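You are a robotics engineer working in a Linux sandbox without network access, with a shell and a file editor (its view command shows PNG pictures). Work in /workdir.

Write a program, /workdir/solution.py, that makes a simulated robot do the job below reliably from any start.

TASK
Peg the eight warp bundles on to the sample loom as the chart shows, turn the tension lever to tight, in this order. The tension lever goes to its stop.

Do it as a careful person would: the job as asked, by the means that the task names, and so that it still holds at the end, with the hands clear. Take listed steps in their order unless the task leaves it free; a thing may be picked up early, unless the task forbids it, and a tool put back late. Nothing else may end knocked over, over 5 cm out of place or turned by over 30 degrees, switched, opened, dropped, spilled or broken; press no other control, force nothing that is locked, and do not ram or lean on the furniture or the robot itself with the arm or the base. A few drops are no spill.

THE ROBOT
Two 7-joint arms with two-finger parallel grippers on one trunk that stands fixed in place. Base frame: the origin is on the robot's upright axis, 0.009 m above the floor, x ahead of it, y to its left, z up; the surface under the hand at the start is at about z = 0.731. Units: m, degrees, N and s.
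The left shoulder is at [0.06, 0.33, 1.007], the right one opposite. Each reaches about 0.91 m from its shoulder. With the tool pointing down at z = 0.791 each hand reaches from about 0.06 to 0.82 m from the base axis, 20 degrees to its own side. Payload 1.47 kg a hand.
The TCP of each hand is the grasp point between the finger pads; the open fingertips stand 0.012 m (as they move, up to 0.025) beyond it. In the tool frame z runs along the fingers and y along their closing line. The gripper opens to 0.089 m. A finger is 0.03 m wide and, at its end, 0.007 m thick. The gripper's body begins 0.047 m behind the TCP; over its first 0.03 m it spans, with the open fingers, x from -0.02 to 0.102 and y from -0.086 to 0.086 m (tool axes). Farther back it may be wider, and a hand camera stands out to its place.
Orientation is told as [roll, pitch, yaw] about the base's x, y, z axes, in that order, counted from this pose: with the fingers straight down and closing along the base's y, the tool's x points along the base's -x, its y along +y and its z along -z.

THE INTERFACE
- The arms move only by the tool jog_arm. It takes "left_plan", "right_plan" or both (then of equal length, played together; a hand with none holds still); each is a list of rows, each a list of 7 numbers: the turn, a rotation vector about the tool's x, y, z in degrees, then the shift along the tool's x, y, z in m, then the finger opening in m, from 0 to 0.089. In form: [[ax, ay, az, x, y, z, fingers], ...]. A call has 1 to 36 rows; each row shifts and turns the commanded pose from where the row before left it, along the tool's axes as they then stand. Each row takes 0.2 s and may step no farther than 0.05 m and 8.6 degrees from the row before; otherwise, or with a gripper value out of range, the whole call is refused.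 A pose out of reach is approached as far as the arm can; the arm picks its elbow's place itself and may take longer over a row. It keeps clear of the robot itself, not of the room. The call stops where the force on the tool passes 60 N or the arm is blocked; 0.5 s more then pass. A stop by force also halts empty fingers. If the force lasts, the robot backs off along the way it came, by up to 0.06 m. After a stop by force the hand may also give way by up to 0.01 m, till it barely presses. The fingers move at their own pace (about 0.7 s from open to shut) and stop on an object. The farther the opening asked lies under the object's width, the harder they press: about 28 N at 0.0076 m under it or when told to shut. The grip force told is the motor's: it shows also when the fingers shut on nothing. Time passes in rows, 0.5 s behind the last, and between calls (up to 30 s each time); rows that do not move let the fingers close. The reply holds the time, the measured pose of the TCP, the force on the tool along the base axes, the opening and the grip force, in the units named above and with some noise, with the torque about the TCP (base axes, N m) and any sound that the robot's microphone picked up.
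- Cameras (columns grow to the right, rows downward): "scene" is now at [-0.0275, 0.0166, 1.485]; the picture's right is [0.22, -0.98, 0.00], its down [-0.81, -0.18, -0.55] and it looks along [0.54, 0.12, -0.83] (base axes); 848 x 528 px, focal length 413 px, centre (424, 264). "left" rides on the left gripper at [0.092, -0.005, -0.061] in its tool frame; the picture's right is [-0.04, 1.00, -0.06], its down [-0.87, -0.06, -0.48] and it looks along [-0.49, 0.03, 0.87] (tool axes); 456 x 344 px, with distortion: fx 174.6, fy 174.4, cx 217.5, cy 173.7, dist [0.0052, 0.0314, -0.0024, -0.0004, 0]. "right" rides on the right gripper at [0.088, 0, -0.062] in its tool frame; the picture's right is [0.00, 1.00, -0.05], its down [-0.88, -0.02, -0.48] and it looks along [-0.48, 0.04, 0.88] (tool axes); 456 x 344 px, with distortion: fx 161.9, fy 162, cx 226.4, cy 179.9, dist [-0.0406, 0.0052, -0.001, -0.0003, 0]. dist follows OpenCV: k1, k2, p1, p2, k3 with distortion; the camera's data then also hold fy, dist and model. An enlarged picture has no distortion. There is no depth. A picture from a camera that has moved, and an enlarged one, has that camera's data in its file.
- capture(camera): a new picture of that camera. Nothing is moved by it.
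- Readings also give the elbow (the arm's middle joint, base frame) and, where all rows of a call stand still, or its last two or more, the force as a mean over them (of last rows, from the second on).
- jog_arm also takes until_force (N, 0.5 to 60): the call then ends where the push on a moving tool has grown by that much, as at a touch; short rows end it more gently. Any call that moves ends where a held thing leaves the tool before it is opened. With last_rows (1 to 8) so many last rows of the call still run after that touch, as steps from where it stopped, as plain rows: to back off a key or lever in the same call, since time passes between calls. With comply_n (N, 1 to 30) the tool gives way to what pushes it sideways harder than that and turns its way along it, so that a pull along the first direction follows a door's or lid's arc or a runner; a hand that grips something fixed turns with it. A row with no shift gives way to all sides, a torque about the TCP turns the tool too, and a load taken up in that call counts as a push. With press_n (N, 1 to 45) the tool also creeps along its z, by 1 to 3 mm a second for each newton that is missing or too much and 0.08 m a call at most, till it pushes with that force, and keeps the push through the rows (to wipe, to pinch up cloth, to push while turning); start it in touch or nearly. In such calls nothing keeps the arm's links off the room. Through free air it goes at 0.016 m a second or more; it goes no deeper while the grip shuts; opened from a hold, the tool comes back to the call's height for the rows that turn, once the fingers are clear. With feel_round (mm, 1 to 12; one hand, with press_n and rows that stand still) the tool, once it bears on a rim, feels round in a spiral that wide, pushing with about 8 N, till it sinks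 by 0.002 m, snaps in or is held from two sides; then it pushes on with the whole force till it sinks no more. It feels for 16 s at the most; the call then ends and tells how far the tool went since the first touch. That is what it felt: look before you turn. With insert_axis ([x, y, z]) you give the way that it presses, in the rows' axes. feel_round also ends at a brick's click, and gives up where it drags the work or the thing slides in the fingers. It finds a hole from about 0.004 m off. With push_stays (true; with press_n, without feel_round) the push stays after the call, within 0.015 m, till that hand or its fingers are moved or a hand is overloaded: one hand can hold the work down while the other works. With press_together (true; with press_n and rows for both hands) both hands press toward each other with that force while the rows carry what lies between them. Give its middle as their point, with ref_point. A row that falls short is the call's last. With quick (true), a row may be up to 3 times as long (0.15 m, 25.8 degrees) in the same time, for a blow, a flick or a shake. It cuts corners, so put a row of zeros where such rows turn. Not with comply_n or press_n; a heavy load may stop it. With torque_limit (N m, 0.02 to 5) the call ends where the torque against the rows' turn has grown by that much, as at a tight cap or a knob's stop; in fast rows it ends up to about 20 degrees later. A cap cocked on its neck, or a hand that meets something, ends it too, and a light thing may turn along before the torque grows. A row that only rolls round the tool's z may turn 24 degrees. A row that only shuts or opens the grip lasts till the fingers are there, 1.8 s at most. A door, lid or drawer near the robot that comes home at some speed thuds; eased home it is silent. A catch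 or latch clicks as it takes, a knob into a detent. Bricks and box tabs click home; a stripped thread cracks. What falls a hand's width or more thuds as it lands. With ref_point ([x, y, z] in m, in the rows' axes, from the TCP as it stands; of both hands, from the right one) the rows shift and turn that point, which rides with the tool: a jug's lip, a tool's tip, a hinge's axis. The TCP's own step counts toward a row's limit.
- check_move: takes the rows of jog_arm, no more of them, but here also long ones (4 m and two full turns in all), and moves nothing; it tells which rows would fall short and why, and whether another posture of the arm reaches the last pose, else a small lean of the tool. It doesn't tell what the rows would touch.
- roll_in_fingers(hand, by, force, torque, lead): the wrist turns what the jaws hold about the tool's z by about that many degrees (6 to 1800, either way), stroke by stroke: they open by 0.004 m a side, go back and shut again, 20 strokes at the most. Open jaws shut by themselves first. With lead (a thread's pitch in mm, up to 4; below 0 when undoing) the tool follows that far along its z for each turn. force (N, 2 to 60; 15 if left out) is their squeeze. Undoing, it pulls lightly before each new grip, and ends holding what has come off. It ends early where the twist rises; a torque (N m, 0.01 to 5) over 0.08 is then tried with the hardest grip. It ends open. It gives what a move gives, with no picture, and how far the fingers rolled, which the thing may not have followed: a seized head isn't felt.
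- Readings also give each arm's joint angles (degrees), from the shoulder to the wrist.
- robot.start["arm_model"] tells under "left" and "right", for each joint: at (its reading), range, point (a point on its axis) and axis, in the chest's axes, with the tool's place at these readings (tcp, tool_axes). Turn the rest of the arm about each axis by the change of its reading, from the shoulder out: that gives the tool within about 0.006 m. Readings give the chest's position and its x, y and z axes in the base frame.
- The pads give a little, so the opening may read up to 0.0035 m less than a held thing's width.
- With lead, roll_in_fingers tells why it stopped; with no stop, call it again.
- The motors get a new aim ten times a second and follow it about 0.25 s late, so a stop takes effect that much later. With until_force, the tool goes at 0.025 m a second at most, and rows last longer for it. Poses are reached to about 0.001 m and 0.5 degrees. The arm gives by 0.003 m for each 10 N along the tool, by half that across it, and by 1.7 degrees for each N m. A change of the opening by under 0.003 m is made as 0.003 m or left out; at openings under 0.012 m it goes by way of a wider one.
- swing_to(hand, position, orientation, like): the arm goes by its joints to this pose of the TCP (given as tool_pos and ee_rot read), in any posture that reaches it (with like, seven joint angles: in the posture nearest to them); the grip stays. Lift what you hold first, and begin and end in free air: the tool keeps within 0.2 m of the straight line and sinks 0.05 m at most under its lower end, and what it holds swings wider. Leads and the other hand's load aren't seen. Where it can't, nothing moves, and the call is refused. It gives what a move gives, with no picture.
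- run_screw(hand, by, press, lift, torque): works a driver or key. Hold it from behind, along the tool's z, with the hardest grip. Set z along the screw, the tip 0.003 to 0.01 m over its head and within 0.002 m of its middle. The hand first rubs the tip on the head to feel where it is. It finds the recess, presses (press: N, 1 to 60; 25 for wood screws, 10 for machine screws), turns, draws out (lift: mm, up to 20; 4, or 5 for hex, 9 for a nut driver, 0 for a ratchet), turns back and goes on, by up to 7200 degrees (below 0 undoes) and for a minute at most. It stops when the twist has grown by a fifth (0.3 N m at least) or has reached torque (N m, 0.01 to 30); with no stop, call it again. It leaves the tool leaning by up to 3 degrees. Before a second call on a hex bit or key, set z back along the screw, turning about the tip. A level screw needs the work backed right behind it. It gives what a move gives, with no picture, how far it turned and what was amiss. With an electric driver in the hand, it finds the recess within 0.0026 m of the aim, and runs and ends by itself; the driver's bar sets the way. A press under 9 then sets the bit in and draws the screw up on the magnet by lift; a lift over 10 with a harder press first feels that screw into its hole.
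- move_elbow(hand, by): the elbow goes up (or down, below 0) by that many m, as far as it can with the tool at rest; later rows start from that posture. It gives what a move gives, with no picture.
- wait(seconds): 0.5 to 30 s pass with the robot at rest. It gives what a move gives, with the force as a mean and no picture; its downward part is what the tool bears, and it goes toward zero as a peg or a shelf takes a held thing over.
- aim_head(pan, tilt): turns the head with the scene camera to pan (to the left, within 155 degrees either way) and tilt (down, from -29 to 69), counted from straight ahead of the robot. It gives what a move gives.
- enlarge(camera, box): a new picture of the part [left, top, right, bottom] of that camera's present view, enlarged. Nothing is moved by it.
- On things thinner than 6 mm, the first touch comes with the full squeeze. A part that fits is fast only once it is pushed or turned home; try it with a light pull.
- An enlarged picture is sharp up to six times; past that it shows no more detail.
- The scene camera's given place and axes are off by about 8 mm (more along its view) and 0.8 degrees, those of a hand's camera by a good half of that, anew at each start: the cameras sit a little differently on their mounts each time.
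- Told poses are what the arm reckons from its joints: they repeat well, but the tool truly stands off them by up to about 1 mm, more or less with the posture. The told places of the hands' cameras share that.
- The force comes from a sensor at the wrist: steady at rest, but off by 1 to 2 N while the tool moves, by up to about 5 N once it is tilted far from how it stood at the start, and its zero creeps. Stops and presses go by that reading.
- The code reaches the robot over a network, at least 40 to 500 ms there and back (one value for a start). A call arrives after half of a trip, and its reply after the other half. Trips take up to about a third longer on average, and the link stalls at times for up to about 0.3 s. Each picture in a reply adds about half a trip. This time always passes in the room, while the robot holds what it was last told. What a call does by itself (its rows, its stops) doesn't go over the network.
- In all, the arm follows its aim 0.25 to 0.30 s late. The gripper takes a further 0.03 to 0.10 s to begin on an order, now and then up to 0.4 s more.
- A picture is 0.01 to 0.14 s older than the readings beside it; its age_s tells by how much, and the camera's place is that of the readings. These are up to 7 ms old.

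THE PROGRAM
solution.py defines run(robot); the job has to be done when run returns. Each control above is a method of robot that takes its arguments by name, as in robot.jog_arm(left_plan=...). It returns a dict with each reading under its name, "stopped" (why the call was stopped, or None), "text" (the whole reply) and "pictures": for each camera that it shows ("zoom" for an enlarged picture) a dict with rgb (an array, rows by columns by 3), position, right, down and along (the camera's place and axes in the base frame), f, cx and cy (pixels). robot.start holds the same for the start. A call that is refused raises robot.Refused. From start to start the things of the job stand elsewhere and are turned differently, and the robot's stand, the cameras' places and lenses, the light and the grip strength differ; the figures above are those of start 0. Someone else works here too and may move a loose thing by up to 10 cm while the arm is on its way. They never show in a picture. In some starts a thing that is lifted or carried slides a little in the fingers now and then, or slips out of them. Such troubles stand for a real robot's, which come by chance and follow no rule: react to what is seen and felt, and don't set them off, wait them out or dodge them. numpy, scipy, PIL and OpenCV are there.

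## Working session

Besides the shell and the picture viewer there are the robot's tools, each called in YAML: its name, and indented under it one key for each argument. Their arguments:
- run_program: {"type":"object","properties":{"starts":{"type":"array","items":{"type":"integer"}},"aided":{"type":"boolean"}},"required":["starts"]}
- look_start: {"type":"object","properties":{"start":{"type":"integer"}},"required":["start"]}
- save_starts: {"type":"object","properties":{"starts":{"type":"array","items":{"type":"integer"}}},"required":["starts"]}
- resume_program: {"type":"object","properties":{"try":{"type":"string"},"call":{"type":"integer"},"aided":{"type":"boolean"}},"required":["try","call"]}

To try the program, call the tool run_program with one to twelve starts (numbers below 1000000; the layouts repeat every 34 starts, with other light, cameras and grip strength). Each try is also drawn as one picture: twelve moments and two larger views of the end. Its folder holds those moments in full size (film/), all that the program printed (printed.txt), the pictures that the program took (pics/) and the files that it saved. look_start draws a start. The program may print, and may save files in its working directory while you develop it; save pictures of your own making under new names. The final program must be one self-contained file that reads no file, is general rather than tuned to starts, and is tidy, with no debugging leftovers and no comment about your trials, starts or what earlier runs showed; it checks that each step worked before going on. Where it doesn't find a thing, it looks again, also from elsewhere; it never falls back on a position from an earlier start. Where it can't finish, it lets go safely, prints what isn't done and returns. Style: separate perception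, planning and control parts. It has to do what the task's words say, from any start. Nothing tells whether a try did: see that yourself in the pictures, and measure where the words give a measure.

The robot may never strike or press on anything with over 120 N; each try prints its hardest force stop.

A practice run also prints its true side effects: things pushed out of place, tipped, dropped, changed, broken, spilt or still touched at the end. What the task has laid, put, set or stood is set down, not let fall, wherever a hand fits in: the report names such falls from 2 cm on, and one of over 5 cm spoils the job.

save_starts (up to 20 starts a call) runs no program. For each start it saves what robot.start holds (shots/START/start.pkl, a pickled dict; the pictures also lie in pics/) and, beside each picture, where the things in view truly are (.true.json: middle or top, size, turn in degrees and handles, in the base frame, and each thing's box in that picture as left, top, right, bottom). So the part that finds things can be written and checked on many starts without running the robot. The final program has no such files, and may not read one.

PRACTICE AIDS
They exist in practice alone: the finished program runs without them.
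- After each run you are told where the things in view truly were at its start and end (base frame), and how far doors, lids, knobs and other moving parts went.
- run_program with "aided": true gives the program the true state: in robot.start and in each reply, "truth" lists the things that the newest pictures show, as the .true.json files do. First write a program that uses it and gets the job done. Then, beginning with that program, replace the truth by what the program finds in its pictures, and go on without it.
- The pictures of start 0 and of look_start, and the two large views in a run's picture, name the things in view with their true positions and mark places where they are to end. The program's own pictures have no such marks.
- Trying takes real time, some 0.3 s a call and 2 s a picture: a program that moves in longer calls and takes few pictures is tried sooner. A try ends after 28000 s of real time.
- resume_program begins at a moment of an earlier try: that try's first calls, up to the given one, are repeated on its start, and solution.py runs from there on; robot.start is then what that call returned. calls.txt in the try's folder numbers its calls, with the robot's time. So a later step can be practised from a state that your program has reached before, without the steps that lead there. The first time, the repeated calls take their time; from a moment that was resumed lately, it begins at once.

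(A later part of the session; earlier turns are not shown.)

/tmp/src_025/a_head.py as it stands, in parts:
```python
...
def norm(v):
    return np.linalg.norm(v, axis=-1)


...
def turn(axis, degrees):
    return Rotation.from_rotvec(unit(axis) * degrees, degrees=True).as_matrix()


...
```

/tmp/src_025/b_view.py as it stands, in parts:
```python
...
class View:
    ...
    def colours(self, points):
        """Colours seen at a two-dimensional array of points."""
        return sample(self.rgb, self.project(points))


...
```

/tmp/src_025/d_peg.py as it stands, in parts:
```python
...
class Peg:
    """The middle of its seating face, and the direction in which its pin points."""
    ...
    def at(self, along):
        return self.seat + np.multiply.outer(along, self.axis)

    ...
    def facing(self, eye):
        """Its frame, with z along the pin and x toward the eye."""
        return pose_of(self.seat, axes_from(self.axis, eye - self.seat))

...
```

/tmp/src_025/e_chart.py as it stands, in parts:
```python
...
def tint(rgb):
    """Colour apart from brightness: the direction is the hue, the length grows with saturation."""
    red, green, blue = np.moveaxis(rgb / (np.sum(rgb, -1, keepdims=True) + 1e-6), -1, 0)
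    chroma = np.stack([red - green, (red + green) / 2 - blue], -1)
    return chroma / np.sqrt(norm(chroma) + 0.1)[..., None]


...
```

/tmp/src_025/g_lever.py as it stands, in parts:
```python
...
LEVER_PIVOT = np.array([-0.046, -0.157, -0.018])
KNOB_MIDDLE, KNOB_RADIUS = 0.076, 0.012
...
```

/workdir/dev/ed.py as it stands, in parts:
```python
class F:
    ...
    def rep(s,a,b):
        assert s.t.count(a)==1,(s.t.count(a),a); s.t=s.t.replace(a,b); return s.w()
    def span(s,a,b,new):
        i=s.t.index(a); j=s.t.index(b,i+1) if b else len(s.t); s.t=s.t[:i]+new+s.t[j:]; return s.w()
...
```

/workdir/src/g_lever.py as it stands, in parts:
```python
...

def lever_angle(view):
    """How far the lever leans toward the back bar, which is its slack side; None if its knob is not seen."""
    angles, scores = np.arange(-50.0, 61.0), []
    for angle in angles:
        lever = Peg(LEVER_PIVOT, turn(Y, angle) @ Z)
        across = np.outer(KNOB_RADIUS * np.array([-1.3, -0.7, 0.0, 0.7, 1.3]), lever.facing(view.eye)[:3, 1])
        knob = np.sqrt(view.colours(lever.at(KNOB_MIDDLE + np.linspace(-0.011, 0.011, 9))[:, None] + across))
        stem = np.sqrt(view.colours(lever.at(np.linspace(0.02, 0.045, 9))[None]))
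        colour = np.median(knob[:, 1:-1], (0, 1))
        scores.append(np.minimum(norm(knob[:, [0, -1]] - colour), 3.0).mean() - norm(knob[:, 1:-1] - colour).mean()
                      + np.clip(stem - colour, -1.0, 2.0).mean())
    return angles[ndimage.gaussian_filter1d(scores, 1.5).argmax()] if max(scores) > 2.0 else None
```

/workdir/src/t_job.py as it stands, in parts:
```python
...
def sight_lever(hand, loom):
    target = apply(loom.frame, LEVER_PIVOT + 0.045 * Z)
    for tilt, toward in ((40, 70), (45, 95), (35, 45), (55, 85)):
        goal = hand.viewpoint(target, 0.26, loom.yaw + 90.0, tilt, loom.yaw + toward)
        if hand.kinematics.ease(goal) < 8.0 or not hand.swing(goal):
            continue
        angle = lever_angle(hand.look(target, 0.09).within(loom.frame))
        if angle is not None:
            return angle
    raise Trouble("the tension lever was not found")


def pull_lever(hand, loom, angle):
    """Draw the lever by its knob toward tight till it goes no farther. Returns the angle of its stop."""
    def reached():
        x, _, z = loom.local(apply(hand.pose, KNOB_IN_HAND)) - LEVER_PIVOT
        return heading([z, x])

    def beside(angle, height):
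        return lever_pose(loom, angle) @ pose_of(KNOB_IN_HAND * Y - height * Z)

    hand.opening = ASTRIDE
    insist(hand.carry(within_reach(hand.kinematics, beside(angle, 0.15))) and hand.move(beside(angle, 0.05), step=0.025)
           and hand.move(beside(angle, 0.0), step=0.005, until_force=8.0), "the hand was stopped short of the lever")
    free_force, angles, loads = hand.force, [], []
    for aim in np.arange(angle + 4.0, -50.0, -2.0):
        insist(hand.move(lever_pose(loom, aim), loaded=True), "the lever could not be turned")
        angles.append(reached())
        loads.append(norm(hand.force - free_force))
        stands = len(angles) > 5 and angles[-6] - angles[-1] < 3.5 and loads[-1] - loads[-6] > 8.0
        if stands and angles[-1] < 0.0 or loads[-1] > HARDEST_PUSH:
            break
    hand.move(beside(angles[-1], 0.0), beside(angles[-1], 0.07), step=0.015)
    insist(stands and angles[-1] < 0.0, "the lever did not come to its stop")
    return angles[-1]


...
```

View /tmp/m.png

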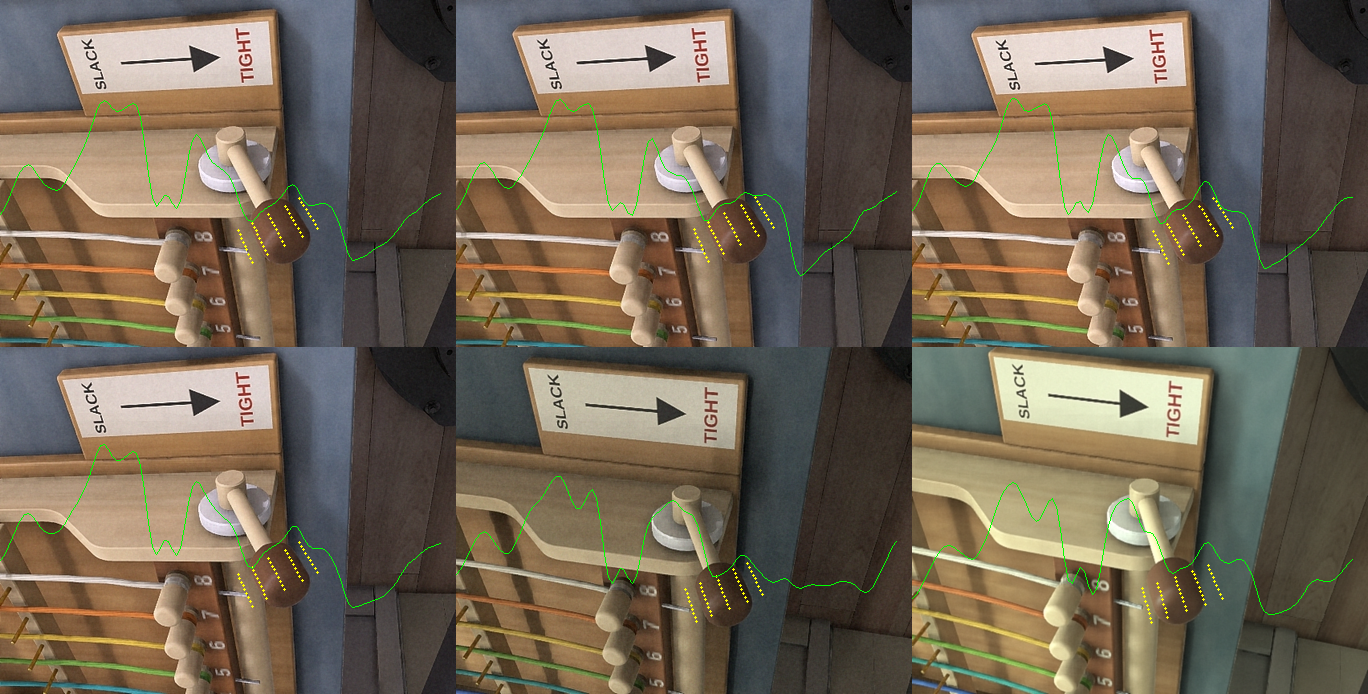

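```bash
cd /workdir && python3 - <<'E'
exec(open('dev/ed.py').read())
F('g').span('def lever_angle(',None,'''def lever_score(view, angle):
    """How much the picture shows an even, reddish knob on a paler stem at this angle."""
    lever = Peg(LEVER_PIVOT, turn(Y, angle) @ Z)
    across = np.outer(KNOB_RADIUS * np.array([-1.3, -0.7, 0.0, 0.7, 1.3]), lever.facing(view.eye)[:3, 1])
    rgb = view.colours(lever.at(KNOB_MIDDLE + np.linspace(-0.011, 0.011, 9))[:, None] + across)
    knob, beside = np.sqrt(rgb[:, 1:-1]), np.sqrt(rgb[:, [0, -1]])
    stem = np.sqrt(view.colours(lever.at(np.linspace(0.02, 0.045, 9))[None]))
    colour, redness = np.median(knob, (0, 1)), np.minimum(10.0 * tint(rgb[:, 1:-1])[..., 0], 2.5)
    return (np.minimum(norm(beside - colour), 3.0).mean() - 2.0 * norm(knob - colour).mean()
            + np.clip(stem - colour, -1.0, 2.0).mean() + redness.mean())


def lever_angle(view):
    """How far the lever leans toward the back bar, which is its slack side; None if its knob is not seen."""
    angles = np.arange(-50.0, 61.0)
    scores = ndimage.gaussian_filter1d([lever_score(view, angle) for angle in angles], 1.5)
    return angles[scores.argmax()] if scores.max() > 1.0 else None


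''')
F('t').rep("((40, 70), (45, 95), (35, 45), (55, 85))","((45, 95), (55, 85), (40, 70), (35, 45))").rep("angle + 4.0, -50.0","angle + 4.0, -60.0")
E
sh build.sh dev/trace.py; rm -rf /tmp/src_027; cp -r src /tmp/src_027; cat src/f_table.py
```

```text
# ======================================================================================
# Perception: the bundles on the table (all in the loom's frame)
# ======================================================================================

TABLE = -0.075
LYING = TABLE + 0.011
CELL = 0.001
PLAN = lattice(np.arange(-0.14, 0.42, CELL), np.arange(-0.70, 0.70, CELL), [LYING])[:, :, 0]
LOOM_AREA = (np.abs(PLAN[..., 1]) < 0.155) & (np.abs(PLAN[..., 0] - 0.10) < 0.175)
CORD_LENGTH, CORD_RADIUS, CORD_STEP = 0.236, 0.0025, 0.004


@dataclass
class Bundle:
    """One bundle: its pegs that are seen, points along its cord, which of these show, and the lanes that lie across it."""
    lane: int
    pegs: list
    cord: np.ndarray
    shows: np.ndarray
    under: set


def cells(points):
    """The indices into PLAN of these points."""
    index = np.round((np.asarray(points) - PLAN[0, 0])[..., :2] / CELL).astype(int)
    return tuple(np.moveaxis(np.clip(index, 0, np.array(PLAN.shape[:2]) - 1), -1, 0))


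def footprint(points):
    """The cells of PLAN within the hull of these points."""
    hull = cv2.convexHull(np.column_stack(cells(points)[::-1]).astype(np.int32))
    return cv2.fillConvexPoly(np.zeros(PLAN.shape[:2], np.uint8), hull, 1) > 0


def grown(mask, by):
    return cv2.dilate(mask.astype(np.uint8), disc(by / CELL)) > 0


def lying(peg):
    return [(peg.at(HEAD_FOOT)[2] - LYING) / 0.005, peg.axis[2] / 0.15]


def peg_colours(view, peg):
    """The colours of the peg's head, band and pin, on the side that faces the eye."""
    frame = peg.facing(view.eye)
    angles = np.radians(np.linspace(-40, 40, 9))
    spokes = np.column_stack([np.cos(angles), np.sin(angles), 0 * angles])
    parts = ((PEG_RADIUS, HEAD_FOOT - 0.008, HEAD_FOOT - 0.002), (BAND_RADIUS, BAND - 0.0007, BAND + 0.0007),
             (PIN_RADIUS, 0.006, PIN_TIP - 0.003))
    return [np.median(view.colours(apply(frame, radius * spokes[:, None] + np.outer(np.linspace(first, last, 5), Z))),
                      (0, 1)) + 1.0 for radius, first, last in parts]


def peg_stencil(direction):
    """Weights that answer to a bright peg, pointing this way, on a darker ground."""
    ticks = np.arange(-34, 35) * CELL
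    along, across = np.moveaxis(lattice(ticks, ticks) @ turn(Z, direction)[:2, :2], -1, 0)
    along, across = along + HEAD_FOOT, np.abs(across)
    stencil = np.zeros(along.shape, np.float32)
    for first, last, radius, beyond in ((HEAD_END, HEAD_FOOT, PEG_RADIUS, along < 0.0),
                                        (0.002, PIN_TIP, PIN_RADIUS, along > 0.003)):
        outside = np.maximum(np.maximum(first - along, along - last), across - radius)
        body, halo = (outside < -0.001) & (outside > -0.005), (outside > 0.001) & (outside < 0.004) & beyond
        halo &= (across > radius) | (np.abs(along - BAND) > 0.01)
        stencil += body / body.sum() - halo / halo.sum()
    return stencil


def find_pegs(view, area, level=LYING, least=0.55):
    """The pegs that lie in this area of PLAN."""
    window = ndimage.find_objects(grown(area, 0.02).astype(int))[0]
    points = PLAN[window] + (level - LYING) * Z
    rgb = view.colours(points) + 8.0
    tone = np.log(np.minimum(rgb[..., 0], 1.25 * rgb[..., 1]))
    directions = np.arange(0, 360, 12)
    answers = []
    for direction in directions:
        stencil = peg_stencil(direction)
        mean, square = (cv2.filter2D(image, -1, np.abs(stencil) / 4) for image in (tone, tone ** 2))
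        answers.append(cv2.filter2D(tone, -1, stencil / 4) / np.sqrt(np.maximum(square - mean ** 2, 0.0) + 0.1 ** 2))
    pegs = []
    for i, j in peaks(np.max(answers, 0) * (view.shows(points) & area[window]), 9, least)[:40]:
        if any(norm(points[i, j] - peg.at(HEAD_FOOT)) < 0.011 for peg in pegs):
            continue
        axis = turn(Z, directions[np.argmax([answer[i, j] for answer in answers])]) @ X
        found, share = fit_peg([view], Peg(points[i, j] - HEAD_FOOT * axis, axis), lying)
        if share > 0.53 and all(norm(found.at(HEAD_FOOT) - peg.at(HEAD_FOOT)) > 0.011 for peg in pegs):
            pegs.append(found)
    return pegs


def white_balance(view, pegs):
    """The gains that give the heads of these pegs the colour of their wood."""
    return 170.0 * PEG_WOOD / np.median([peg_colours(view, peg)[0] for peg in pegs], 0)


def peg_cells(view, peg):
    """The cells of PLAN that the peg hides from the eye."""
    across = peg.facing(view.eye)[:3, 1]
    parts = (((HEAD_END, 0.0), PEG_RADIUS), ((0.0, PIN_TIP), PIN_RADIUS))
    corners = [np.vstack([peg.at(ends) + side * radius * across for side in (-1, 1)]) for ends, radius in parts]
    return np.any([footprint(view.on_level(view.project(four), LYING)) for four in corners], 0)


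def cord_evidence(view, colour, points, directions):
    """How much it looks (0 to 1) as if a cord of this colour ran through each of these points in its direction."""
    across = np.cross(Z, directions)[:, None] * CORD_RADIUS * np.array([-1.8, 1.8, -0.4, 0.0, 0.4])[:, None]
    rgb = view.colours(points[:, None] + across) + 4.0
    likeness = np.exp(-(norm(tint(rgb[:, 2:]) - tint(colour)) / 0.17) ** 2).mean(1)
    contrast = np.sqrt(rgb[:, 2:].mean(1, keepdims=True)) - np.sqrt(rgb[:, :2])
    return likeness * np.clip(norm(contrast) / 1.8 * np.where(contrast.max(-1) > 0.0, 1.0, 0.25), 0.0, 1.0).mean(1)


def trace_cord(view, colour, ends, hidden):
    """The score and points of the likeliest smooth line of a cord's length from the first end, and to a second if given."""
    bends = np.radians([0, -6, 6, -14, 14, -24, 24, -36, 36])
    angles = np.radians(np.arange(0.0, 360.0, 10.0))
    lines, scores, finished = np.tile(ends[0], (len(angles), 1, 1)), np.zeros(len(angles)), []
    for to_go in np.arange(1.02 * CORD_LENGTH, 0.0, -CORD_STEP):
        parents, bend = np.divmod(np.arange(len(angles) * len(bends)), len(bends))
        is_new = norm(lines[:, :-1] - lines[:, -1:]).min(1, initial=1.0) > CORD_RADIUS
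        angles = angles[parents] + bends[bend]
        directions = np.column_stack([np.cos(angles), np.sin(angles), 0 * angles])
        points = lines[parents, -1] + CORD_STEP * directions
        evidence, is_hidden = cord_evidence(view, colour, points, directions), hidden[cells(points)]
        evidence[is_hidden] = np.clip(evidence[is_hidden], 0.25, 0.5)
        scores = scores[parents] + is_new[parents] * evidence - 0.45 - 0.9 * bends[bend] ** 2
        short = norm(points - ends[-1]) * (len(ends) > 1)
        order = np.argsort(np.maximum(short - to_go, 0.0) / 0.001 - scores)
        places = np.column_stack([points[:, :2] / 0.004, angles % (2 * np.pi) / 0.45]).round() @ [1e6, 1e2, 1.0]
        kept = order[np.sort(np.unique(places[order], return_index=True)[1])[:1200]]
        lines, angles, scores = np.hstack([lines[parents[kept]], points[kept, None]]), angles[kept], scores[kept]
        if to_go < 0.04:
            finals = scores - short[kept] / 0.001 - 30.0 * to_go
            finished.append((finals.max(), lines[finals.argmax()]))
    return max(finished, key=lambda line: line[0])


def cord_shows(view, colour, cord):
    return cord_evidence(view, colour, cord, unit(np.gradient(cord, axis=0))) > 0.45


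def find_by_cord(view, area, lane, colour):
    """This lane's bundle, told by its cord alone; None if no such cord runs through this area of PLAN."""
    area = area & view.shows(PLAN)
    places = PLAN[area & (norm(tint(view.colours(PLAN) + 4.0) - tint(colour)) < 0.2)]
    places = np.vstack([PLAN[0, 0], places[::len(places) // 20000 + 1]])
    ways = [np.tile(turn(Z, direction) @ X, (len(places), 1)) for direction in range(0, 180, 15)]
    scores = np.max([sum(cord_evidence(view, colour, places + k * CORD_STEP * way, way) for k in range(-3, 4))
                     for way in ways], 0)
    for _ in range(3):
        start = places[scores.argmax()]
        for _ in range(2):
            _, cord = trace_cord(view, colour, [start], ~area)
            shows = cord_shows(view, colour, cord) & area[cells(cord)]
            start = cord[np.cumsum(shows - 0.5).argmax()]
            scores[cKDTree(cord).query(places)[0] < 0.01] = 0.0
        if shows.mean() > 0.5:
            return Bundle(lane, [], cord, shows, set())
    return None


def lies_across(view, top, bottom, bottom_pegs):
    """Whether the cord of one bundle is seen to pass over the cord or a peg of another."""
    def fine(cord):
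        return ndimage.zoom(cord, (8, 1), order=1, mode="nearest")[16:-16]

    points = fine(top.cord)
    colours = np.array([np.median(view.colours(bundle.cord[None])[0], 0) for bundle in (bottom, top)])
    crossings, count = ndimage.label(cKDTree(fine(bottom.cord)).query(points)[0] < 0.001)
    lanes, gaps = nearest_lane(view.colours(points[None])[0], colours)
    return (np.sum(top.shows & bottom_pegs[cells(top.cord)]) > 2
            or np.any(ndimage.mean(lanes * (gaps < 0.2), crossings, np.arange(count) + 1) > 0.5))


def find_bundles(view, pegs, palette):
    """Sort the pegs by their bands' colours and follow their cords, as they seem to lie on the level of PLAN."""
    lanes, gaps = nearest_lane(np.reshape([peg_colours(view, peg)[1] for peg in pegs], (-1, 3)), palette)
    pairs = {int(lane): [pegs[k] for k in np.argsort(gaps) if lanes[k] == lane][:2] for lane in lanes}
    bodies = {lane: np.any([peg_cells(view, peg) for peg in pair], 0) for lane, pair in pairs.items()}
    hidden, bundles = np.any([~view.shows(PLAN), *bodies.values()], 0), []
    for lane, pair in pairs.items():
        ends = view.on_level(view.project([peg.at(BAND) for peg in pair]), LYING)
        _, cord = max((trace_cord(view, palette[lane], way, hidden) for way in itertools.permutations(ends)),
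                      key=lambda line: line[0])
        bundles.append(Bundle(lane, pair, cord, cord_shows(view, palette[lane], cord), set()))
    for top, bottom in itertools.permutations(bundles, 2):
        if lies_across(view, top, bottom, bodies[bottom.lane]):
            bottom.under.add(top.lane)
    return bundles


def rectangle(outline):
    """The frame, with x along its length, and the half sides of the rectangle that fits most of this outline."""
    points = PLAN[outline[:, 0, 1], outline[:, 0, 0]]

    def frame(numbers):
        return pose_of([*numbers[:2], TABLE], turn(Z, np.degrees(numbers[2])))

    def misses(numbers):
        return np.max(np.abs(apply(inverse(frame(numbers)), points)[:, :2]) - numbers[3:], 1)

    length = np.linalg.eigh(np.cov(points.T))[1][:, -1]
    fit = optimize.least_squares(misses, [*points.mean(0)[:2], np.radians(heading(length)), 0.14, 0.10],
                                 loss="cauchy", f_scale=0.003)
    return frame(fit.x), fit.x[3:]


def find_furniture(view, pegs):
    """The boards in view, and the cells covered by the pale things that stand behind them."""
    rgb = blur(view.colours(PLAN), 1.5)
    taken = np.any([LOOM_AREA] + [peg_cells(view, peg) for peg in pegs], 0)
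    usable = view.shows(PLAN) & ~grown(taken, 0.003) & (PLAN[..., 0] > -0.09)
    warmth, brightness = np.log((rgb[..., 0] + 8.0) / (rgb[..., 2] + 8.0)), rgb.min(-1)
    is_table = usable & (warmth < np.percentile(warmth[usable], 40))

    def solid(mask, radius):
        mask = (mask & usable).astype(np.uint8)
        for operation, size in ((cv2.MORPH_OPEN, 0.005), (cv2.MORPH_CLOSE, 0.009), (cv2.MORPH_OPEN, radius)):
            mask = cv2.morphologyEx(mask, operation, disc(size / CELL))
        return mask

    pale = solid((brightness > 1.45 * np.median(brightness[is_table])) & (PLAN[..., 0] > 0.2), 0.008)
    warm = solid(warmth > np.median(warmth[is_table]) + 0.3, 0.012)
    outlines = cv2.findContours(warm, cv2.RETR_EXTERNAL, cv2.CHAIN_APPROX_NONE)[0]
    boards = [rectangle(outline) for outline in outlines if 0.04 < cv2.contourArea(outline) * CELL ** 2 < 0.08]
    return boards, pale > 0
```

run_program:
  starts: [13,35,44,45,46,48,34,37,39,49,50,53]

```text
start 13: the program ran to its end; ended at 1314 s after 817 calls; force stops 0; side effects: none; picture: runs/027_start13/film.png
truly, at the start (base frame, m): warp bundle middle [0.562, 0.319, 0.741]; warp peg middle [0.62, 0.248, 0.74], turned -1.0 degrees; warp peg middle [0.59, 0.383, 0.74], turned 158.0 degrees; warp bundle middle [0.397, -0.298, 0.739]; warp peg middle [0.402, -0.38, 0.74], turned 177.0 degrees; warp peg middle [0.368, -0.265, 0.75], turned -79.0 degrees; warp bundle middle [0.477, 0.523, 0.745]; warp peg middle [0.359, 0.52, 0.746], turned -33.0 degrees; warp peg middle [0.586, 0.542, 0.74], turned -124.0 degrees; warp bundle middle [0.468, -0.126, 0.741]; warp peg middle [0.506, -0.113, 0.746], turned -121.0 degrees; warp peg middle [0.434, -0.092, 0.742], turned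 130.0 degrees; warp bundle middle [0.541, 0.601, 0.738]; warp peg middle [0.48, 0.622, 0.74], turned 74.0 degrees; warp peg middle [0.562, 0.609, 0.74], turned 169.0 degrees; warp bundle middle [0.455, -0.345, 0.735]
truly, at the end (base frame, m): warp bundle middle [0.428, 0.227, 0.809]; warp peg middle [0.309, 0.223, 0.817], turned 136.0 degrees; warp peg middle [0.548, 0.232, 0.818], turned 166.0 degrees; warp bundle middle [0.43, 0.197, 0.809]; warp peg middle [0.549, 0.202, 0.817], turned -39.0 degrees; warp bundle middle [0.431, 0.167, 0.808]; warp peg middle [0.55, 0.172, 0.817], turned 103.0 degrees; warp peg middle [0.311, 0.163, 0.817], turned -122.0 degrees; warp bundle middle [0.432, 0.137, 0.809]; warp peg middle [0.551, 0.142, 0.818], turned 167.0 degrees; warp peg middle [0.312, 0.133, 0.817], turned -164.0 degrees; warp bundle middle [0.433, 0.107, 0.809]; warp peg middle [0.552, 0.112, 0.818], turned 82.0 degrees; warp peg middle [0.313, 0.103, 0.817], turned 105.0 degrees; warp bundle middle [0.434, 0.077, 0.809]; warp peg middle [0.315, 0.073, 0.817], turned -103.0 degrees
816 All bundles are pegged on and the lever is at tight.

start 35: the program ran to its end; ended at 1457 s after 902 calls; force stops 0; side effects: none; picture: runs/027_start35/film.png
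truly, at the start (base frame, m): warp bundle middle [0.478, 0.448, 0.739]; warp peg middle [0.416, 0.471, 0.744], turned 61.0 degrees; warp peg middle [0.531, 0.511, 0.744], turned 11.0 degrees; warp bundle middle [0.627, -0.246, 0.747]; warp peg middle [0.553, -0.262, 0.744], turned 16.0 degrees; warp peg middle [0.731, -0.244, 0.738], turned -70.0 degrees; warp bundle middle [0.448, 0.361, 0.734]; warp peg middle [0.333, 0.373, 0.738], turned 169.0 degrees; warp peg middle [0.565, 0.354, 0.738], turned -47.0 degrees; warp bundle middle [0.58, -0.246, 0.74]; warp peg middle [0.609, -0.332, 0.738], turned -58.0 degrees; warp peg middle [0.605, -0.223, 0.744], turned -28.0 degrees; warp bundle middle [0.539, 0.388, 0.737]; warp peg middle [0.421, 0.41, 0.744], turned 129.0 degrees; warp peg middle [0.654, 0.354, 0.738], turned -150.0 degrees; warp bundle middle [0.543, -0.164, 0.742]
truly, at the end (base frame, m): warp bundle middle [0.498, 0.258, 0.808]; warp peg middle [0.379, 0.244, 0.815], turned -39.0 degrees; warp peg middle [0.617, 0.271, 0.817], turned 140.0 degrees; warp bundle middle [0.502, 0.228, 0.807]; warp peg middle [0.62, 0.242, 0.815], turned 116.0 degrees; warp peg middle [0.383, 0.214, 0.815], turned 112.0 degrees; warp bundle middle [0.505, 0.198, 0.808]; warp peg middle [0.624, 0.212, 0.816], turned -98.0 degrees; warp peg middle [0.386, 0.184, 0.817], turned 111.0 degrees; warp bundle middle [0.509, 0.168, 0.808]; warp peg middle [0.39, 0.155, 0.816], turned -98.0 degrees; warp peg middle [0.627, 0.182, 0.816], turned -156.0 degrees; warp bundle middle [0.512, 0.138, 0.808]; warp peg middle [0.631, 0.152, 0.816], turned 146.0 degrees; warp peg middle [0.393, 0.125, 0.816], turned 43.0 degrees; warp bundle middle [0.515, 0.109, 0.809]
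902 All bundles are pegged on and the lever is at tight.

start 44: the program ran to its end; ended at 1519 s after 969 calls; force stops 0; side effects: none; picture: runs/027_start44/film.png
truly, at the start (base frame, m): warp bundle middle [0.515, 0.423, 0.746]; warp peg middle [0.612, 0.416, 0.741], turned 162.0 degrees; warp peg middle [0.482, 0.48, 0.741], turned 29.0 degrees; warp bundle middle [0.511, -0.382, 0.746]; warp peg middle [0.424, -0.337, 0.747], turned -160.0 degrees; warp peg middle [0.62, -0.405, 0.741], turned -87.0 degrees; warp bundle middle [0.442, 0.445, 0.74]; warp peg middle [0.479, 0.336, 0.747], turned 120.0 degrees; warp peg middle [0.387, 0.547, 0.741], turned -78.0 degrees; warp bundle middle [0.357, -0.274, 0.747]; warp peg middle [0.416, -0.197, 0.741], turned 112.0 degrees; warp peg middle [0.26, -0.298, 0.741], turned 18.0 degrees; warp bundle middle [0.381, 0.197, 0.736]; warp peg middle [0.493, 0.184, 0.741], turned -89.0 degrees; warp peg middle [0.263, 0.216, 0.741], turned -106.0 degrees; warp bundle middle [0.339, -0.411, 0.74]
truly, at the end (base frame, m): warp bundle middle [0.438, 0.116, 0.811]; warp peg middle [0.318, 0.121, 0.818], turned 101.0 degrees; warp peg middle [0.557, 0.112, 0.818], turned 161.0 degrees; warp bundle middle [0.437, 0.086, 0.81]; warp peg middle [0.317, 0.091, 0.818], turned 132.0 degrees; warp peg middle [0.556, 0.082, 0.818], turned 48.0 degrees; warp bundle middle [0.436, 0.056, 0.811]; warp peg middle [0.316, 0.061, 0.818], turned -20.0 degrees; warp peg middle [0.555, 0.052, 0.818], turned -57.0 degrees; warp bundle middle [0.434, 0.027, 0.809]; warp peg middle [0.315, 0.031, 0.818], turned -77.0 degrees; warp peg middle [0.554, 0.022, 0.818], turned -120.0 degrees; warp bundle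 middle [0.433, -0.003, 0.809]; warp peg middle [0.552, -0.008, 0.818], turned -16.0 degrees; warp peg middle [0.314, 0.001, 0.818], turned -17.0 degrees; warp bundle middle [0.432, -0.033, 0.809]
969 All bundles are pegged on and the lever is at tight.

start 45: the program ran to its end; ended at 1765 s after 1103 calls; force stops 0; side effects: none; picture: runs/027_start45/film.png
truly, at the start (base frame, m): warp bundle middle [0.603, 0.466, 0.745]; warp peg middle [0.497, 0.483, 0.746], turned 111.0 degrees; warp peg middle [0.699, 0.444, 0.74], turned -1.0 degrees; warp bundle middle [0.595, -0.034, 0.735]; warp peg middle [0.683, -0.01, 0.74], turned 94.0 degrees; warp peg middle [0.575, -0.021, 0.745], turned -7.0 degrees; warp bundle middle [0.714, 0.342, 0.735]; warp peg middle [0.707, 0.357, 0.74], turned -61.0 degrees; warp peg middle [0.732, 0.333, 0.744], turned 52.0 degrees; warp bundle middle [0.632, -0.148, 0.745]; warp peg middle [0.555, -0.189, 0.746], turned -168.0 degrees; warp peg middle [0.732, -0.166, 0.74], turned -166.0 degrees; warp bundle middle [0.58, 0.529, 0.741]; warp peg middle [0.52, 0.445, 0.746], turned 129.0 degrees; warp peg middle [0.61, 0.598, 0.74], turned 98.0 degrees; warp bundle middle [0.447, -0.08, 0.742]
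truly, at the end (base frame, m): warp bundle middle [0.556, 0.246, 0.808]; warp peg middle [0.675, 0.253, 0.817], turned 21.0 degrees; warp peg middle [0.436, 0.239, 0.817], turned -114.0 degrees; warp bundle middle [0.557, 0.216, 0.809]; warp peg middle [0.676, 0.223, 0.817], turned 92.0 degrees; warp peg middle [0.438, 0.209, 0.817], turned 140.0 degrees; warp bundle middle [0.559, 0.186, 0.808]; warp peg middle [0.679, 0.193, 0.817], turned 81.0 degrees; warp peg middle [0.44, 0.179, 0.817], turned 169.0 degrees; warp bundle middle [0.561, 0.156, 0.808]; warp peg middle [0.442, 0.149, 0.817], turned -14.0 degrees; warp peg middle [0.68, 0.163, 0.817], turned 72.0 degrees; warp bundle middle [0.563, 0.126, 0.808]; warp peg middle [0.682, 0.133, 0.817], turned 170.0 degrees; warp peg middle [0.443, 0.119, 0.817], turned 48.0 degrees; warp bundle middle [0.565, 0.096, 0.808]
918 Setback: the fingers did not get hold.
1103 All bundles are pegged on and the lever is at tight.

start 46: the program ran to its end; ended at 1848 s after 960 calls; force stops 0; side effects: none; picture: runs/027_start46/film.png
truly, at the start (base frame, m): warp bundle middle [0.436, 0.402, 0.748]; warp peg middle [0.422, 0.396, 0.753], turned 61.0 degrees; warp peg middle [0.512, 0.43, 0.753], turned 81.0 degrees; warp bundle middle [0.269, -0.23, 0.753]; warp peg middle [0.23, -0.241, 0.747], turned -141.0 degrees; warp peg middle [0.245, -0.189, 0.747], turned 87.0 degrees; warp bundle middle [0.484, 0.471, 0.75]; warp peg middle [0.378, 0.437, 0.753], turned 135.0 degrees; warp peg middle [0.588, 0.476, 0.747], turned -7.0 degrees; warp bundle middle [0.413, -0.265, 0.748]; warp peg middle [0.337, -0.321, 0.753], turned -43.0 degrees; warp peg middle [0.481, -0.235, 0.753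], turned 0.0 degrees; warp bundle middle [0.383, 0.525, 0.744]; warp peg middle [0.285, 0.581, 0.747], turned 107.0 degrees; warp peg middle [0.484, 0.477, 0.753], turned -96.0 degrees; warp bundle middle [0.42, -0.436, 0.742]
truly, at the end (base frame, m): warp bundle middle [0.428, 0.166, 0.815]; warp peg middle [0.547, 0.163, 0.824], turned -118.0 degrees; warp peg middle [0.308, 0.169, 0.824], turned -60.0 degrees; warp bundle middle [0.427, 0.136, 0.817]; warp peg middle [0.546, 0.133, 0.824], turned -26.0 degrees; warp peg middle [0.307, 0.139, 0.824], turned 130.0 degrees; warp bundle middle [0.426, 0.106, 0.816]; warp peg middle [0.546, 0.104, 0.824], turned 107.0 degrees; warp peg middle [0.307, 0.109, 0.824], turned -55.0 degrees; warp bundle middle [0.426, 0.076, 0.816]; warp peg middle [0.545, 0.073, 0.824], turned -50.0 degrees; warp peg middle [0.306, 0.079, 0.824], turned -102.0 degrees; warp bundle middle [0.425, 0.046, 0.815]; warp peg middle [0.544, 0.044, 0.824], turned -166.0 degrees; warp peg middle [0.305, 0.049, 0.824], turned -180.0 degrees; warp bundle middle [0.424, 0.016, 0.816]
262 Setback: the bundle slipped out of the fingers.
960 All bundles are pegged on and the lever is at tight.

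start 48: the program ran to its end; ended at 1857 s after 985 calls; force stops 0; side effects: none; picture: runs/027_start48/film.png
truly, at the start (base frame, m): warp bundle middle [0.504, 0.463, 0.748]; warp peg middle [0.543, 0.471, 0.753], turned -87.0 degrees; warp peg middle [0.483, 0.537, 0.746], turned 108.0 degrees; warp bundle middle [0.563, -0.23, 0.744]; warp peg middle [0.546, -0.2, 0.75], turned -63.0 degrees; warp peg middle [0.596, -0.286, 0.75], turned -75.0 degrees; warp bundle middle [0.532, 0.475, 0.749]; warp peg middle [0.445, 0.489, 0.75], turned 141.0 degrees; warp peg middle [0.631, 0.517, 0.744], turned 169.0 degrees; warp bundle middle [0.682, -0.057, 0.738]; warp peg middle [0.588, -0.086, 0.744], turned -66.0 degrees; warp bundle middle [0.545, 0.361, 0.748]; warp peg middle [0.515, 0.415, 0.753], turned -22.0 degrees; warp peg middle [0.639, 0.329, 0.744], turned 166.0 degrees; warp bundle middle [0.726, -0.138, 0.739]; warp peg middle [0.724, -0.178, 0.744], turned -92.0 degrees
truly, at the end (base frame, m): warp bundle middle [0.499, 0.197, 0.813]; warp peg middle [0.618, 0.206, 0.82], turned 20.0 degrees; warp peg middle [0.38, 0.188, 0.821], turned -172.0 degrees; warp bundle middle [0.501, 0.167, 0.814]; warp peg middle [0.62, 0.176, 0.822], turned 136.0 degrees; warp peg middle [0.382, 0.158, 0.822], turned 112.0 degrees; warp bundle middle [0.503, 0.137, 0.813]; warp peg middle [0.623, 0.146, 0.82], turned 69.0 degrees; warp peg middle [0.384, 0.128, 0.821], turned 84.0 degrees; warp bundle middle [0.506, 0.107, 0.813]; warp peg middle [0.386, 0.098, 0.822], turned -70.0 degrees; warp peg middle [0.625, 0.116, 0.821], turned 21.0 degrees; warp bundle middle [0.508, 0.077, 0.812]; warp peg middle [0.627, 0.086, 0.821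], turned -12.0 degrees; warp peg middle [0.389, 0.068, 0.822], turned 79.0 degrees; warp bundle middle [0.51, 0.047, 0.812]
747 Setback: the fingers met something on their way down.
795 Setback: the fingers did not get hold.
836 Setback: the fingers met something on their way down.
985 All bundles are pegged on and the lever is at tight.

start 34: the program ran to its end; ended at 1871 s after 893 calls; force stops 1, the hardest at 183 N; side effects: none; picture: runs/027_start34/film.png
truly, at the start (base frame, m): warp bundle middle [0.52, 0.492, 0.74]; warp peg middle [0.561, 0.601, 0.744], turned 130.0 degrees; warp peg middle [0.479, 0.382, 0.738], turned -54.0 degrees; warp bundle middle [0.532, -0.129, 0.74]; warp peg middle [0.502, -0.217, 0.744], turned 134.0 degrees; warp peg middle [0.531, -0.016, 0.738], turned 152.0 degrees; warp bundle middle [0.591, 0.553, 0.744]; warp peg middle [0.479, 0.535, 0.744], turned -97.0 degrees; warp peg middle [0.701, 0.547, 0.738], turned -150.0 degrees; warp bundle middle [0.602, -0.173, 0.744]; warp peg middle [0.496, -0.148, 0.744], turned 155.0 degrees; warp peg middle [0.709, -0.178, 0.738], turned 165.0 degrees; warp bundle middle [0.549, 0.341, 0.733]; warp peg middle [0.435, 0.363, 0.738], turned 107.0 degrees; warp peg middle [0.669, 0.334, 0.738], turned -89.0 degrees; warp bundle middle [0.313, -0.078, 0.708]
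truly, at the end (base frame, m): warp bundle middle [0.533, 0.278, 0.808]; warp peg middle [0.653, 0.278, 0.816], turned -35.0 degrees; warp peg middle [0.414, 0.277, 0.817], turned 111.0 degrees; warp bundle middle [0.533, 0.248, 0.808]; warp peg middle [0.653, 0.248, 0.815], turned 99.0 degrees; warp bundle middle [0.534, 0.218, 0.809]; warp peg middle [0.653, 0.218, 0.815], turned 115.0 degrees; warp peg middle [0.414, 0.217, 0.816], turned -79.0 degrees; warp bundle middle [0.534, 0.188, 0.807]; warp peg middle [0.414, 0.187, 0.816], turned -93.0 degrees; warp peg middle [0.653, 0.188, 0.815], turned 16.0 degrees; warp bundle middle [0.534, 0.158, 0.807]; warp peg middle [0.654, 0.158, 0.815], turned 78.0 degrees; warp peg middle [0.415, 0.157, 0.815], turned 14.0 degrees; warp bundle middle [0.534, 0.128, 0.808]; warp peg middle [0.654, 0.128, 0.817], turned 138.0 degrees
415 Setback: the fingers did not get hold.
893 All bundles are pegged on and the lever is at tight.

start 37: the program ran to its end; ended at 1738 s after 1066 calls; force stops 0; side effects: none; picture: runs/027_start37/film.png
truly, at the start (base frame, m): warp bundle middle [0.582, 0.537, 0.753]; warp peg middle [0.622, 0.478, 0.758], turned -19.0 degrees; warp peg middle [0.587, 0.611, 0.752], turned 0.0 degrees; warp bundle middle [0.573, -0.279, 0.752]; warp peg middle [0.51, -0.353, 0.752], turned -92.0 degrees; warp peg middle [0.661, -0.292, 0.757], turned -47.0 degrees; warp bundle middle [0.598, 0.526, 0.758]; warp peg middle [0.491, 0.472, 0.758], turned 110.0 degrees; warp peg middle [0.697, 0.582, 0.752], turned -155.0 degrees; warp bundle middle [0.77, -0.003, 0.752]; warp peg middle [0.745, -0.01, 0.757], turned 34.0 degrees; warp peg middle [0.774, 0.051, 0.752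], turned 171.0 degrees; warp bundle middle [0.397, 0.485, 0.759]; warp peg middle [0.368, 0.542, 0.752], turned 102.0 degrees; warp peg middle [0.362, 0.496, 0.752], turned 0.0 degrees; warp bundle middle [0.482, -0.282, 0.755]
truly, at the end (base frame, m): warp bundle middle [0.56, 0.245, 0.821]; warp peg middle [0.441, 0.236, 0.829], turned 168.0 degrees; warp peg middle [0.679, 0.254, 0.83], turned 106.0 degrees; warp bundle middle [0.562, 0.215, 0.821]; warp peg middle [0.682, 0.224, 0.829], turned -160.0 degrees; warp peg middle [0.443, 0.206, 0.83], turned 63.0 degrees; warp bundle middle [0.565, 0.185, 0.822]; warp peg middle [0.684, 0.194, 0.83], turned -130.0 degrees; warp peg middle [0.445, 0.176, 0.83], turned 49.0 degrees; warp bundle middle [0.567, 0.155, 0.821]; warp peg middle [0.686, 0.164, 0.829], turned 17.0 degrees; warp peg middle [0.448, 0.147, 0.83], turned -40.0 degrees; warp bundle middle [0.569, 0.125, 0.821]; warp peg middle [0.688, 0.134, 0.829], turned -40.0 degrees; warp peg middle [0.45, 0.117, 0.83], turned -105.0 degrees; warp bundle middle [0.571, 0.095, 0.82]
1066 All bundles are pegged on and the lever is at tight.

start 39: the program ran to its end; ended at 1534 s after 955 calls; force stops 0; side effects: none; picture: runs/027_start39/film.png
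truly, at the start (base frame, m): warp bundle middle [0.595, 0.366, 0.745]; warp peg middle [0.483, 0.38, 0.746], turned -145.0 degrees; warp peg middle [0.702, 0.355, 0.74], turned 61.0 degrees; warp bundle middle [0.513, -0.21, 0.74]; warp peg middle [0.52, -0.091, 0.74], turned 144.0 degrees; warp peg middle [0.514, -0.328, 0.747], turned -59.0 degrees; warp bundle middle [0.605, 0.48, 0.745]; warp peg middle [0.512, 0.498, 0.746], turned 140.0 degrees; warp peg middle [0.702, 0.473, 0.74], turned -168.0 degrees; warp bundle middle [0.639, -0.325, 0.737]; warp peg middle [0.645, -0.319, 0.74], turned 33.0 degrees; warp peg middle [0.653, -0.28, 0.74], turned 164.0 degrees; warp bundle middle [0.458, 0.521, 0.743]; warp peg middle [0.514, 0.589, 0.74], turned -9.0 degrees; warp bundle middle [0.467, -0.377, 0.734]; warp peg middle [0.353, -0.354, 0.74], turned 179.0 degrees
truly, at the end (base frame, m): warp bundle middle [0.515, 0.208, 0.809]; warp peg middle [0.634, 0.195, 0.817], turned 39.0 degrees; warp peg middle [0.396, 0.222, 0.817], turned 69.0 degrees; warp bundle middle [0.511, 0.179, 0.809]; warp peg middle [0.393, 0.192, 0.817], turned -175.0 degrees; warp peg middle [0.63, 0.165, 0.818], turned 73.0 degrees; warp bundle middle [0.508, 0.149, 0.809]; warp peg middle [0.627, 0.135, 0.818], turned -3.0 degrees; warp peg middle [0.389, 0.162, 0.817], turned -109.0 degrees; warp bundle middle [0.505, 0.119, 0.809]; warp peg middle [0.624, 0.105, 0.816], turned -141.0 degrees; warp peg middle [0.386, 0.133, 0.816], turned 128.0 degrees; warp bundle middle [0.501, 0.089, 0.808]; warp peg middle [0.382, 0.103, 0.817], turned -140.0 degrees; warp peg middle [0.62, 0.075, 0.817], turned -152.0 degrees; warp bundle middle [0.498, 0.059, 0.808]
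801 Setback: the lever went back from its stop.
823 Setback: the lever went back from its stop.
845 Setback: the lever went back from its stop.
868 Setback: the lever went back from its stop.
890 Setback: the lever went back from its stop.
912 Setback: the lever went back from its stop.
930 Setback: the lever went back from its stop.
952 Setback: the lever went back from its stop.
955 Not done: the lever is not at tight.

start 49: the program ran to its end; ended at 1566 s after 958 calls; force stops 0; side effects: none; picture: runs/027_start49/film.png
truly, at the start (base frame, m): warp bundle middle [0.601, 0.511, 0.744]; warp peg middle [0.568, 0.429, 0.747], turned 55.0 degrees; warp peg middle [0.627, 0.615, 0.741], turned 60.0 degrees; warp bundle middle [0.565, -0.241, 0.742]; warp peg middle [0.552, -0.138, 0.747], turned 157.0 degrees; warp peg middle [0.517, -0.338, 0.741], turned -117.0 degrees; warp bundle middle [0.605, 0.473, 0.747]; warp peg middle [0.689, 0.423, 0.741], turned 172.0 degrees; warp peg middle [0.512, 0.522, 0.747], turned 175.0 degrees; warp bundle middle [0.651, -0.196, 0.746]; warp peg middle [0.542, -0.212, 0.747], turned -143.0 degrees; warp peg middle [0.76, -0.192, 0.741], turned -49.0 degrees; warp bundle middle [0.391, 0.511, 0.747]; warp peg middle [0.388, 0.596, 0.741], turned 104.0 degrees; warp peg middle [0.365, 0.49, 0.741], turned 63.0 degrees; warp bundle middle [0.613, -0.311, 0.738]
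truly, at the end (base frame, m): warp bundle middle [0.553, 0.249, 0.81]; warp peg middle [0.434, 0.239, 0.818], turned 78.0 degrees; warp peg middle [0.672, 0.258, 0.819], turned 80.0 degrees; warp bundle middle [0.556, 0.219, 0.81]; warp peg middle [0.675, 0.229, 0.819], turned 139.0 degrees; warp peg middle [0.437, 0.21, 0.818], turned -131.0 degrees; warp bundle middle [0.558, 0.189, 0.811]; warp peg middle [0.439, 0.18, 0.818], turned -100.0 degrees; warp peg middle [0.678, 0.199, 0.819], turned 20.0 degrees; warp bundle middle [0.56, 0.159, 0.809]; warp peg middle [0.441, 0.15, 0.818], turned 15.0 degrees; warp peg middle [0.679, 0.169, 0.818], turned 20.0 degrees; warp bundle middle [0.563, 0.129, 0.81]; warp peg middle [0.682, 0.139, 0.819], turned 141.0 degrees; warp peg middle [0.444, 0.12, 0.819], turned -144.0 degrees; warp bundle middle [0.565, 0.099, 0.81]
958 All bundles are pegged on and the lever is at tight.

start 50: the program ran to its end; ended at 1516 s after 1011 calls; force stops 0; side effects: none; picture: runs/027_start50/film.png
truly, at the start (base frame, m): warp bundle middle [0.615, 0.393, 0.762]; warp peg middle [0.506, 0.384, 0.761], turned -163.0 degrees; warp peg middle [0.711, 0.4, 0.755], turned 3.0 degrees; warp bundle middle [0.534, -0.241, 0.756]; warp peg middle [0.462, -0.278, 0.761], turned -80.0 degrees; warp peg middle [0.578, -0.174, 0.761], turned 23.0 degrees; warp bundle middle [0.648, 0.475, 0.761]; warp peg middle [0.644, 0.569, 0.755], turned -25.0 degrees; warp peg middle [0.699, 0.375, 0.755], turned -1.0 degrees; warp bundle middle [0.661, -0.371, 0.75]; warp peg middle [0.66, -0.412, 0.755], turned -167.0 degrees; warp peg middle [0.608, -0.378, 0.755], turned -35.0 degrees; warp bundle middle [0.394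, 0.511, 0.756]; warp peg middle [0.404, 0.604, 0.755], turned 124.0 degrees; warp peg middle [0.386, 0.481, 0.759], turned 147.0 degrees; warp bundle middle [0.587, -0.308, 0.755]
truly, at the end (base frame, m): warp bundle middle [0.542, 0.219, 0.823]; warp peg middle [0.662, 0.217, 0.832], turned 146.0 degrees; warp peg middle [0.423, 0.221, 0.832], turned 94.0 degrees; warp bundle middle [0.542, 0.189, 0.824]; warp peg middle [0.662, 0.187, 0.833], turned 44.0 degrees; warp peg middle [0.422, 0.191, 0.832], turned -180.0 degrees; warp bundle middle [0.542, 0.159, 0.824]; warp peg middle [0.661, 0.157, 0.832], turned -14.0 degrees; warp peg middle [0.422, 0.161, 0.832], turned -135.0 degrees; warp bundle middle [0.541, 0.129, 0.824]; warp peg middle [0.421, 0.131, 0.832], turned 12.0 degrees; warp peg middle [0.66, 0.127, 0.832], turned 118.0 degrees; warp bundle middle [0.54, 0.099, 0.824]; warp peg middle [0.66, 0.097, 0.832], turned -48.0 degrees; warp peg middle [0.421, 0.101, 0.832], turned 73.0 degrees; warp bundle middle [0.54, 0.069, 0.824]
1011 All bundles are pegged on and the lever is at tight.

start 53: the program ran to its end; ended at 1598 s after 935 calls; force stops 0; side effects: none; picture: runs/027_start53/film.png
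truly, at the start (base frame, m): warp bundle middle [0.322, 0.4, 0.747]; warp peg middle [0.261, 0.4, 0.743], turned 14.0 degrees; warp peg middle [0.292, 0.453, 0.743], turned 107.0 degrees; warp bundle middle [0.49, -0.398, 0.752]; warp peg middle [0.394, -0.432, 0.749], turned -90.0 degrees; warp peg middle [0.601, -0.413, 0.743], turned 24.0 degrees; warp bundle middle [0.501, 0.352, 0.748]; warp peg middle [0.413, 0.383, 0.749], turned 99.0 degrees; warp peg middle [0.603, 0.343, 0.743], turned 105.0 degrees; warp bundle middle [0.439, -0.381, 0.745]; warp peg middle [0.391, -0.395, 0.749], turned -136.0 degrees; warp peg middle [0.483, -0.46, 0.748], turned -156.0 degrees; warp bundle middle [0.367, 0.217, 0.747]; warp peg middle [0.275, 0.203, 0.743], turned 2.0 degrees; warp peg middle [0.401, 0.253, 0.749], turned 113.0 degrees; warp bundle middle [0.617, -0.543, 0.738]
truly, at the end (base frame, m): warp bundle middle [0.429, 0.084, 0.812]; warp peg middle [0.31, 0.087, 0.821], turned -107.0 degrees; warp peg middle [0.549, 0.08, 0.82], turned -55.0 degrees; warp bundle middle [0.428, 0.054, 0.812]; warp peg middle [0.309, 0.057, 0.821], turned -137.0 degrees; warp peg middle [0.548, 0.05, 0.82], turned -106.0 degrees; warp bundle middle [0.428, 0.024, 0.812]; warp peg middle [0.547, 0.02, 0.821], turned -105.0 degrees; warp peg middle [0.308, 0.027, 0.82], turned 134.0 degrees; warp bundle middle [0.427, -0.006, 0.813]; warp peg middle [0.546, -0.009, 0.821], turned 10.0 degrees; warp peg middle [0.307, -0.003, 0.82], turned -106.0 degrees; warp bundle middle [0.426, -0.036, 0.812]; warp peg middle [0.306, -0.033, 0.821], turned -107.0 degrees; warp peg middle [0.545, -0.04, 0.82], turned -17.0 degrees; warp bundle middle [0.425, -0.066, 0.812]
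935 All bundles are pegged on and the lever is at tight.
```

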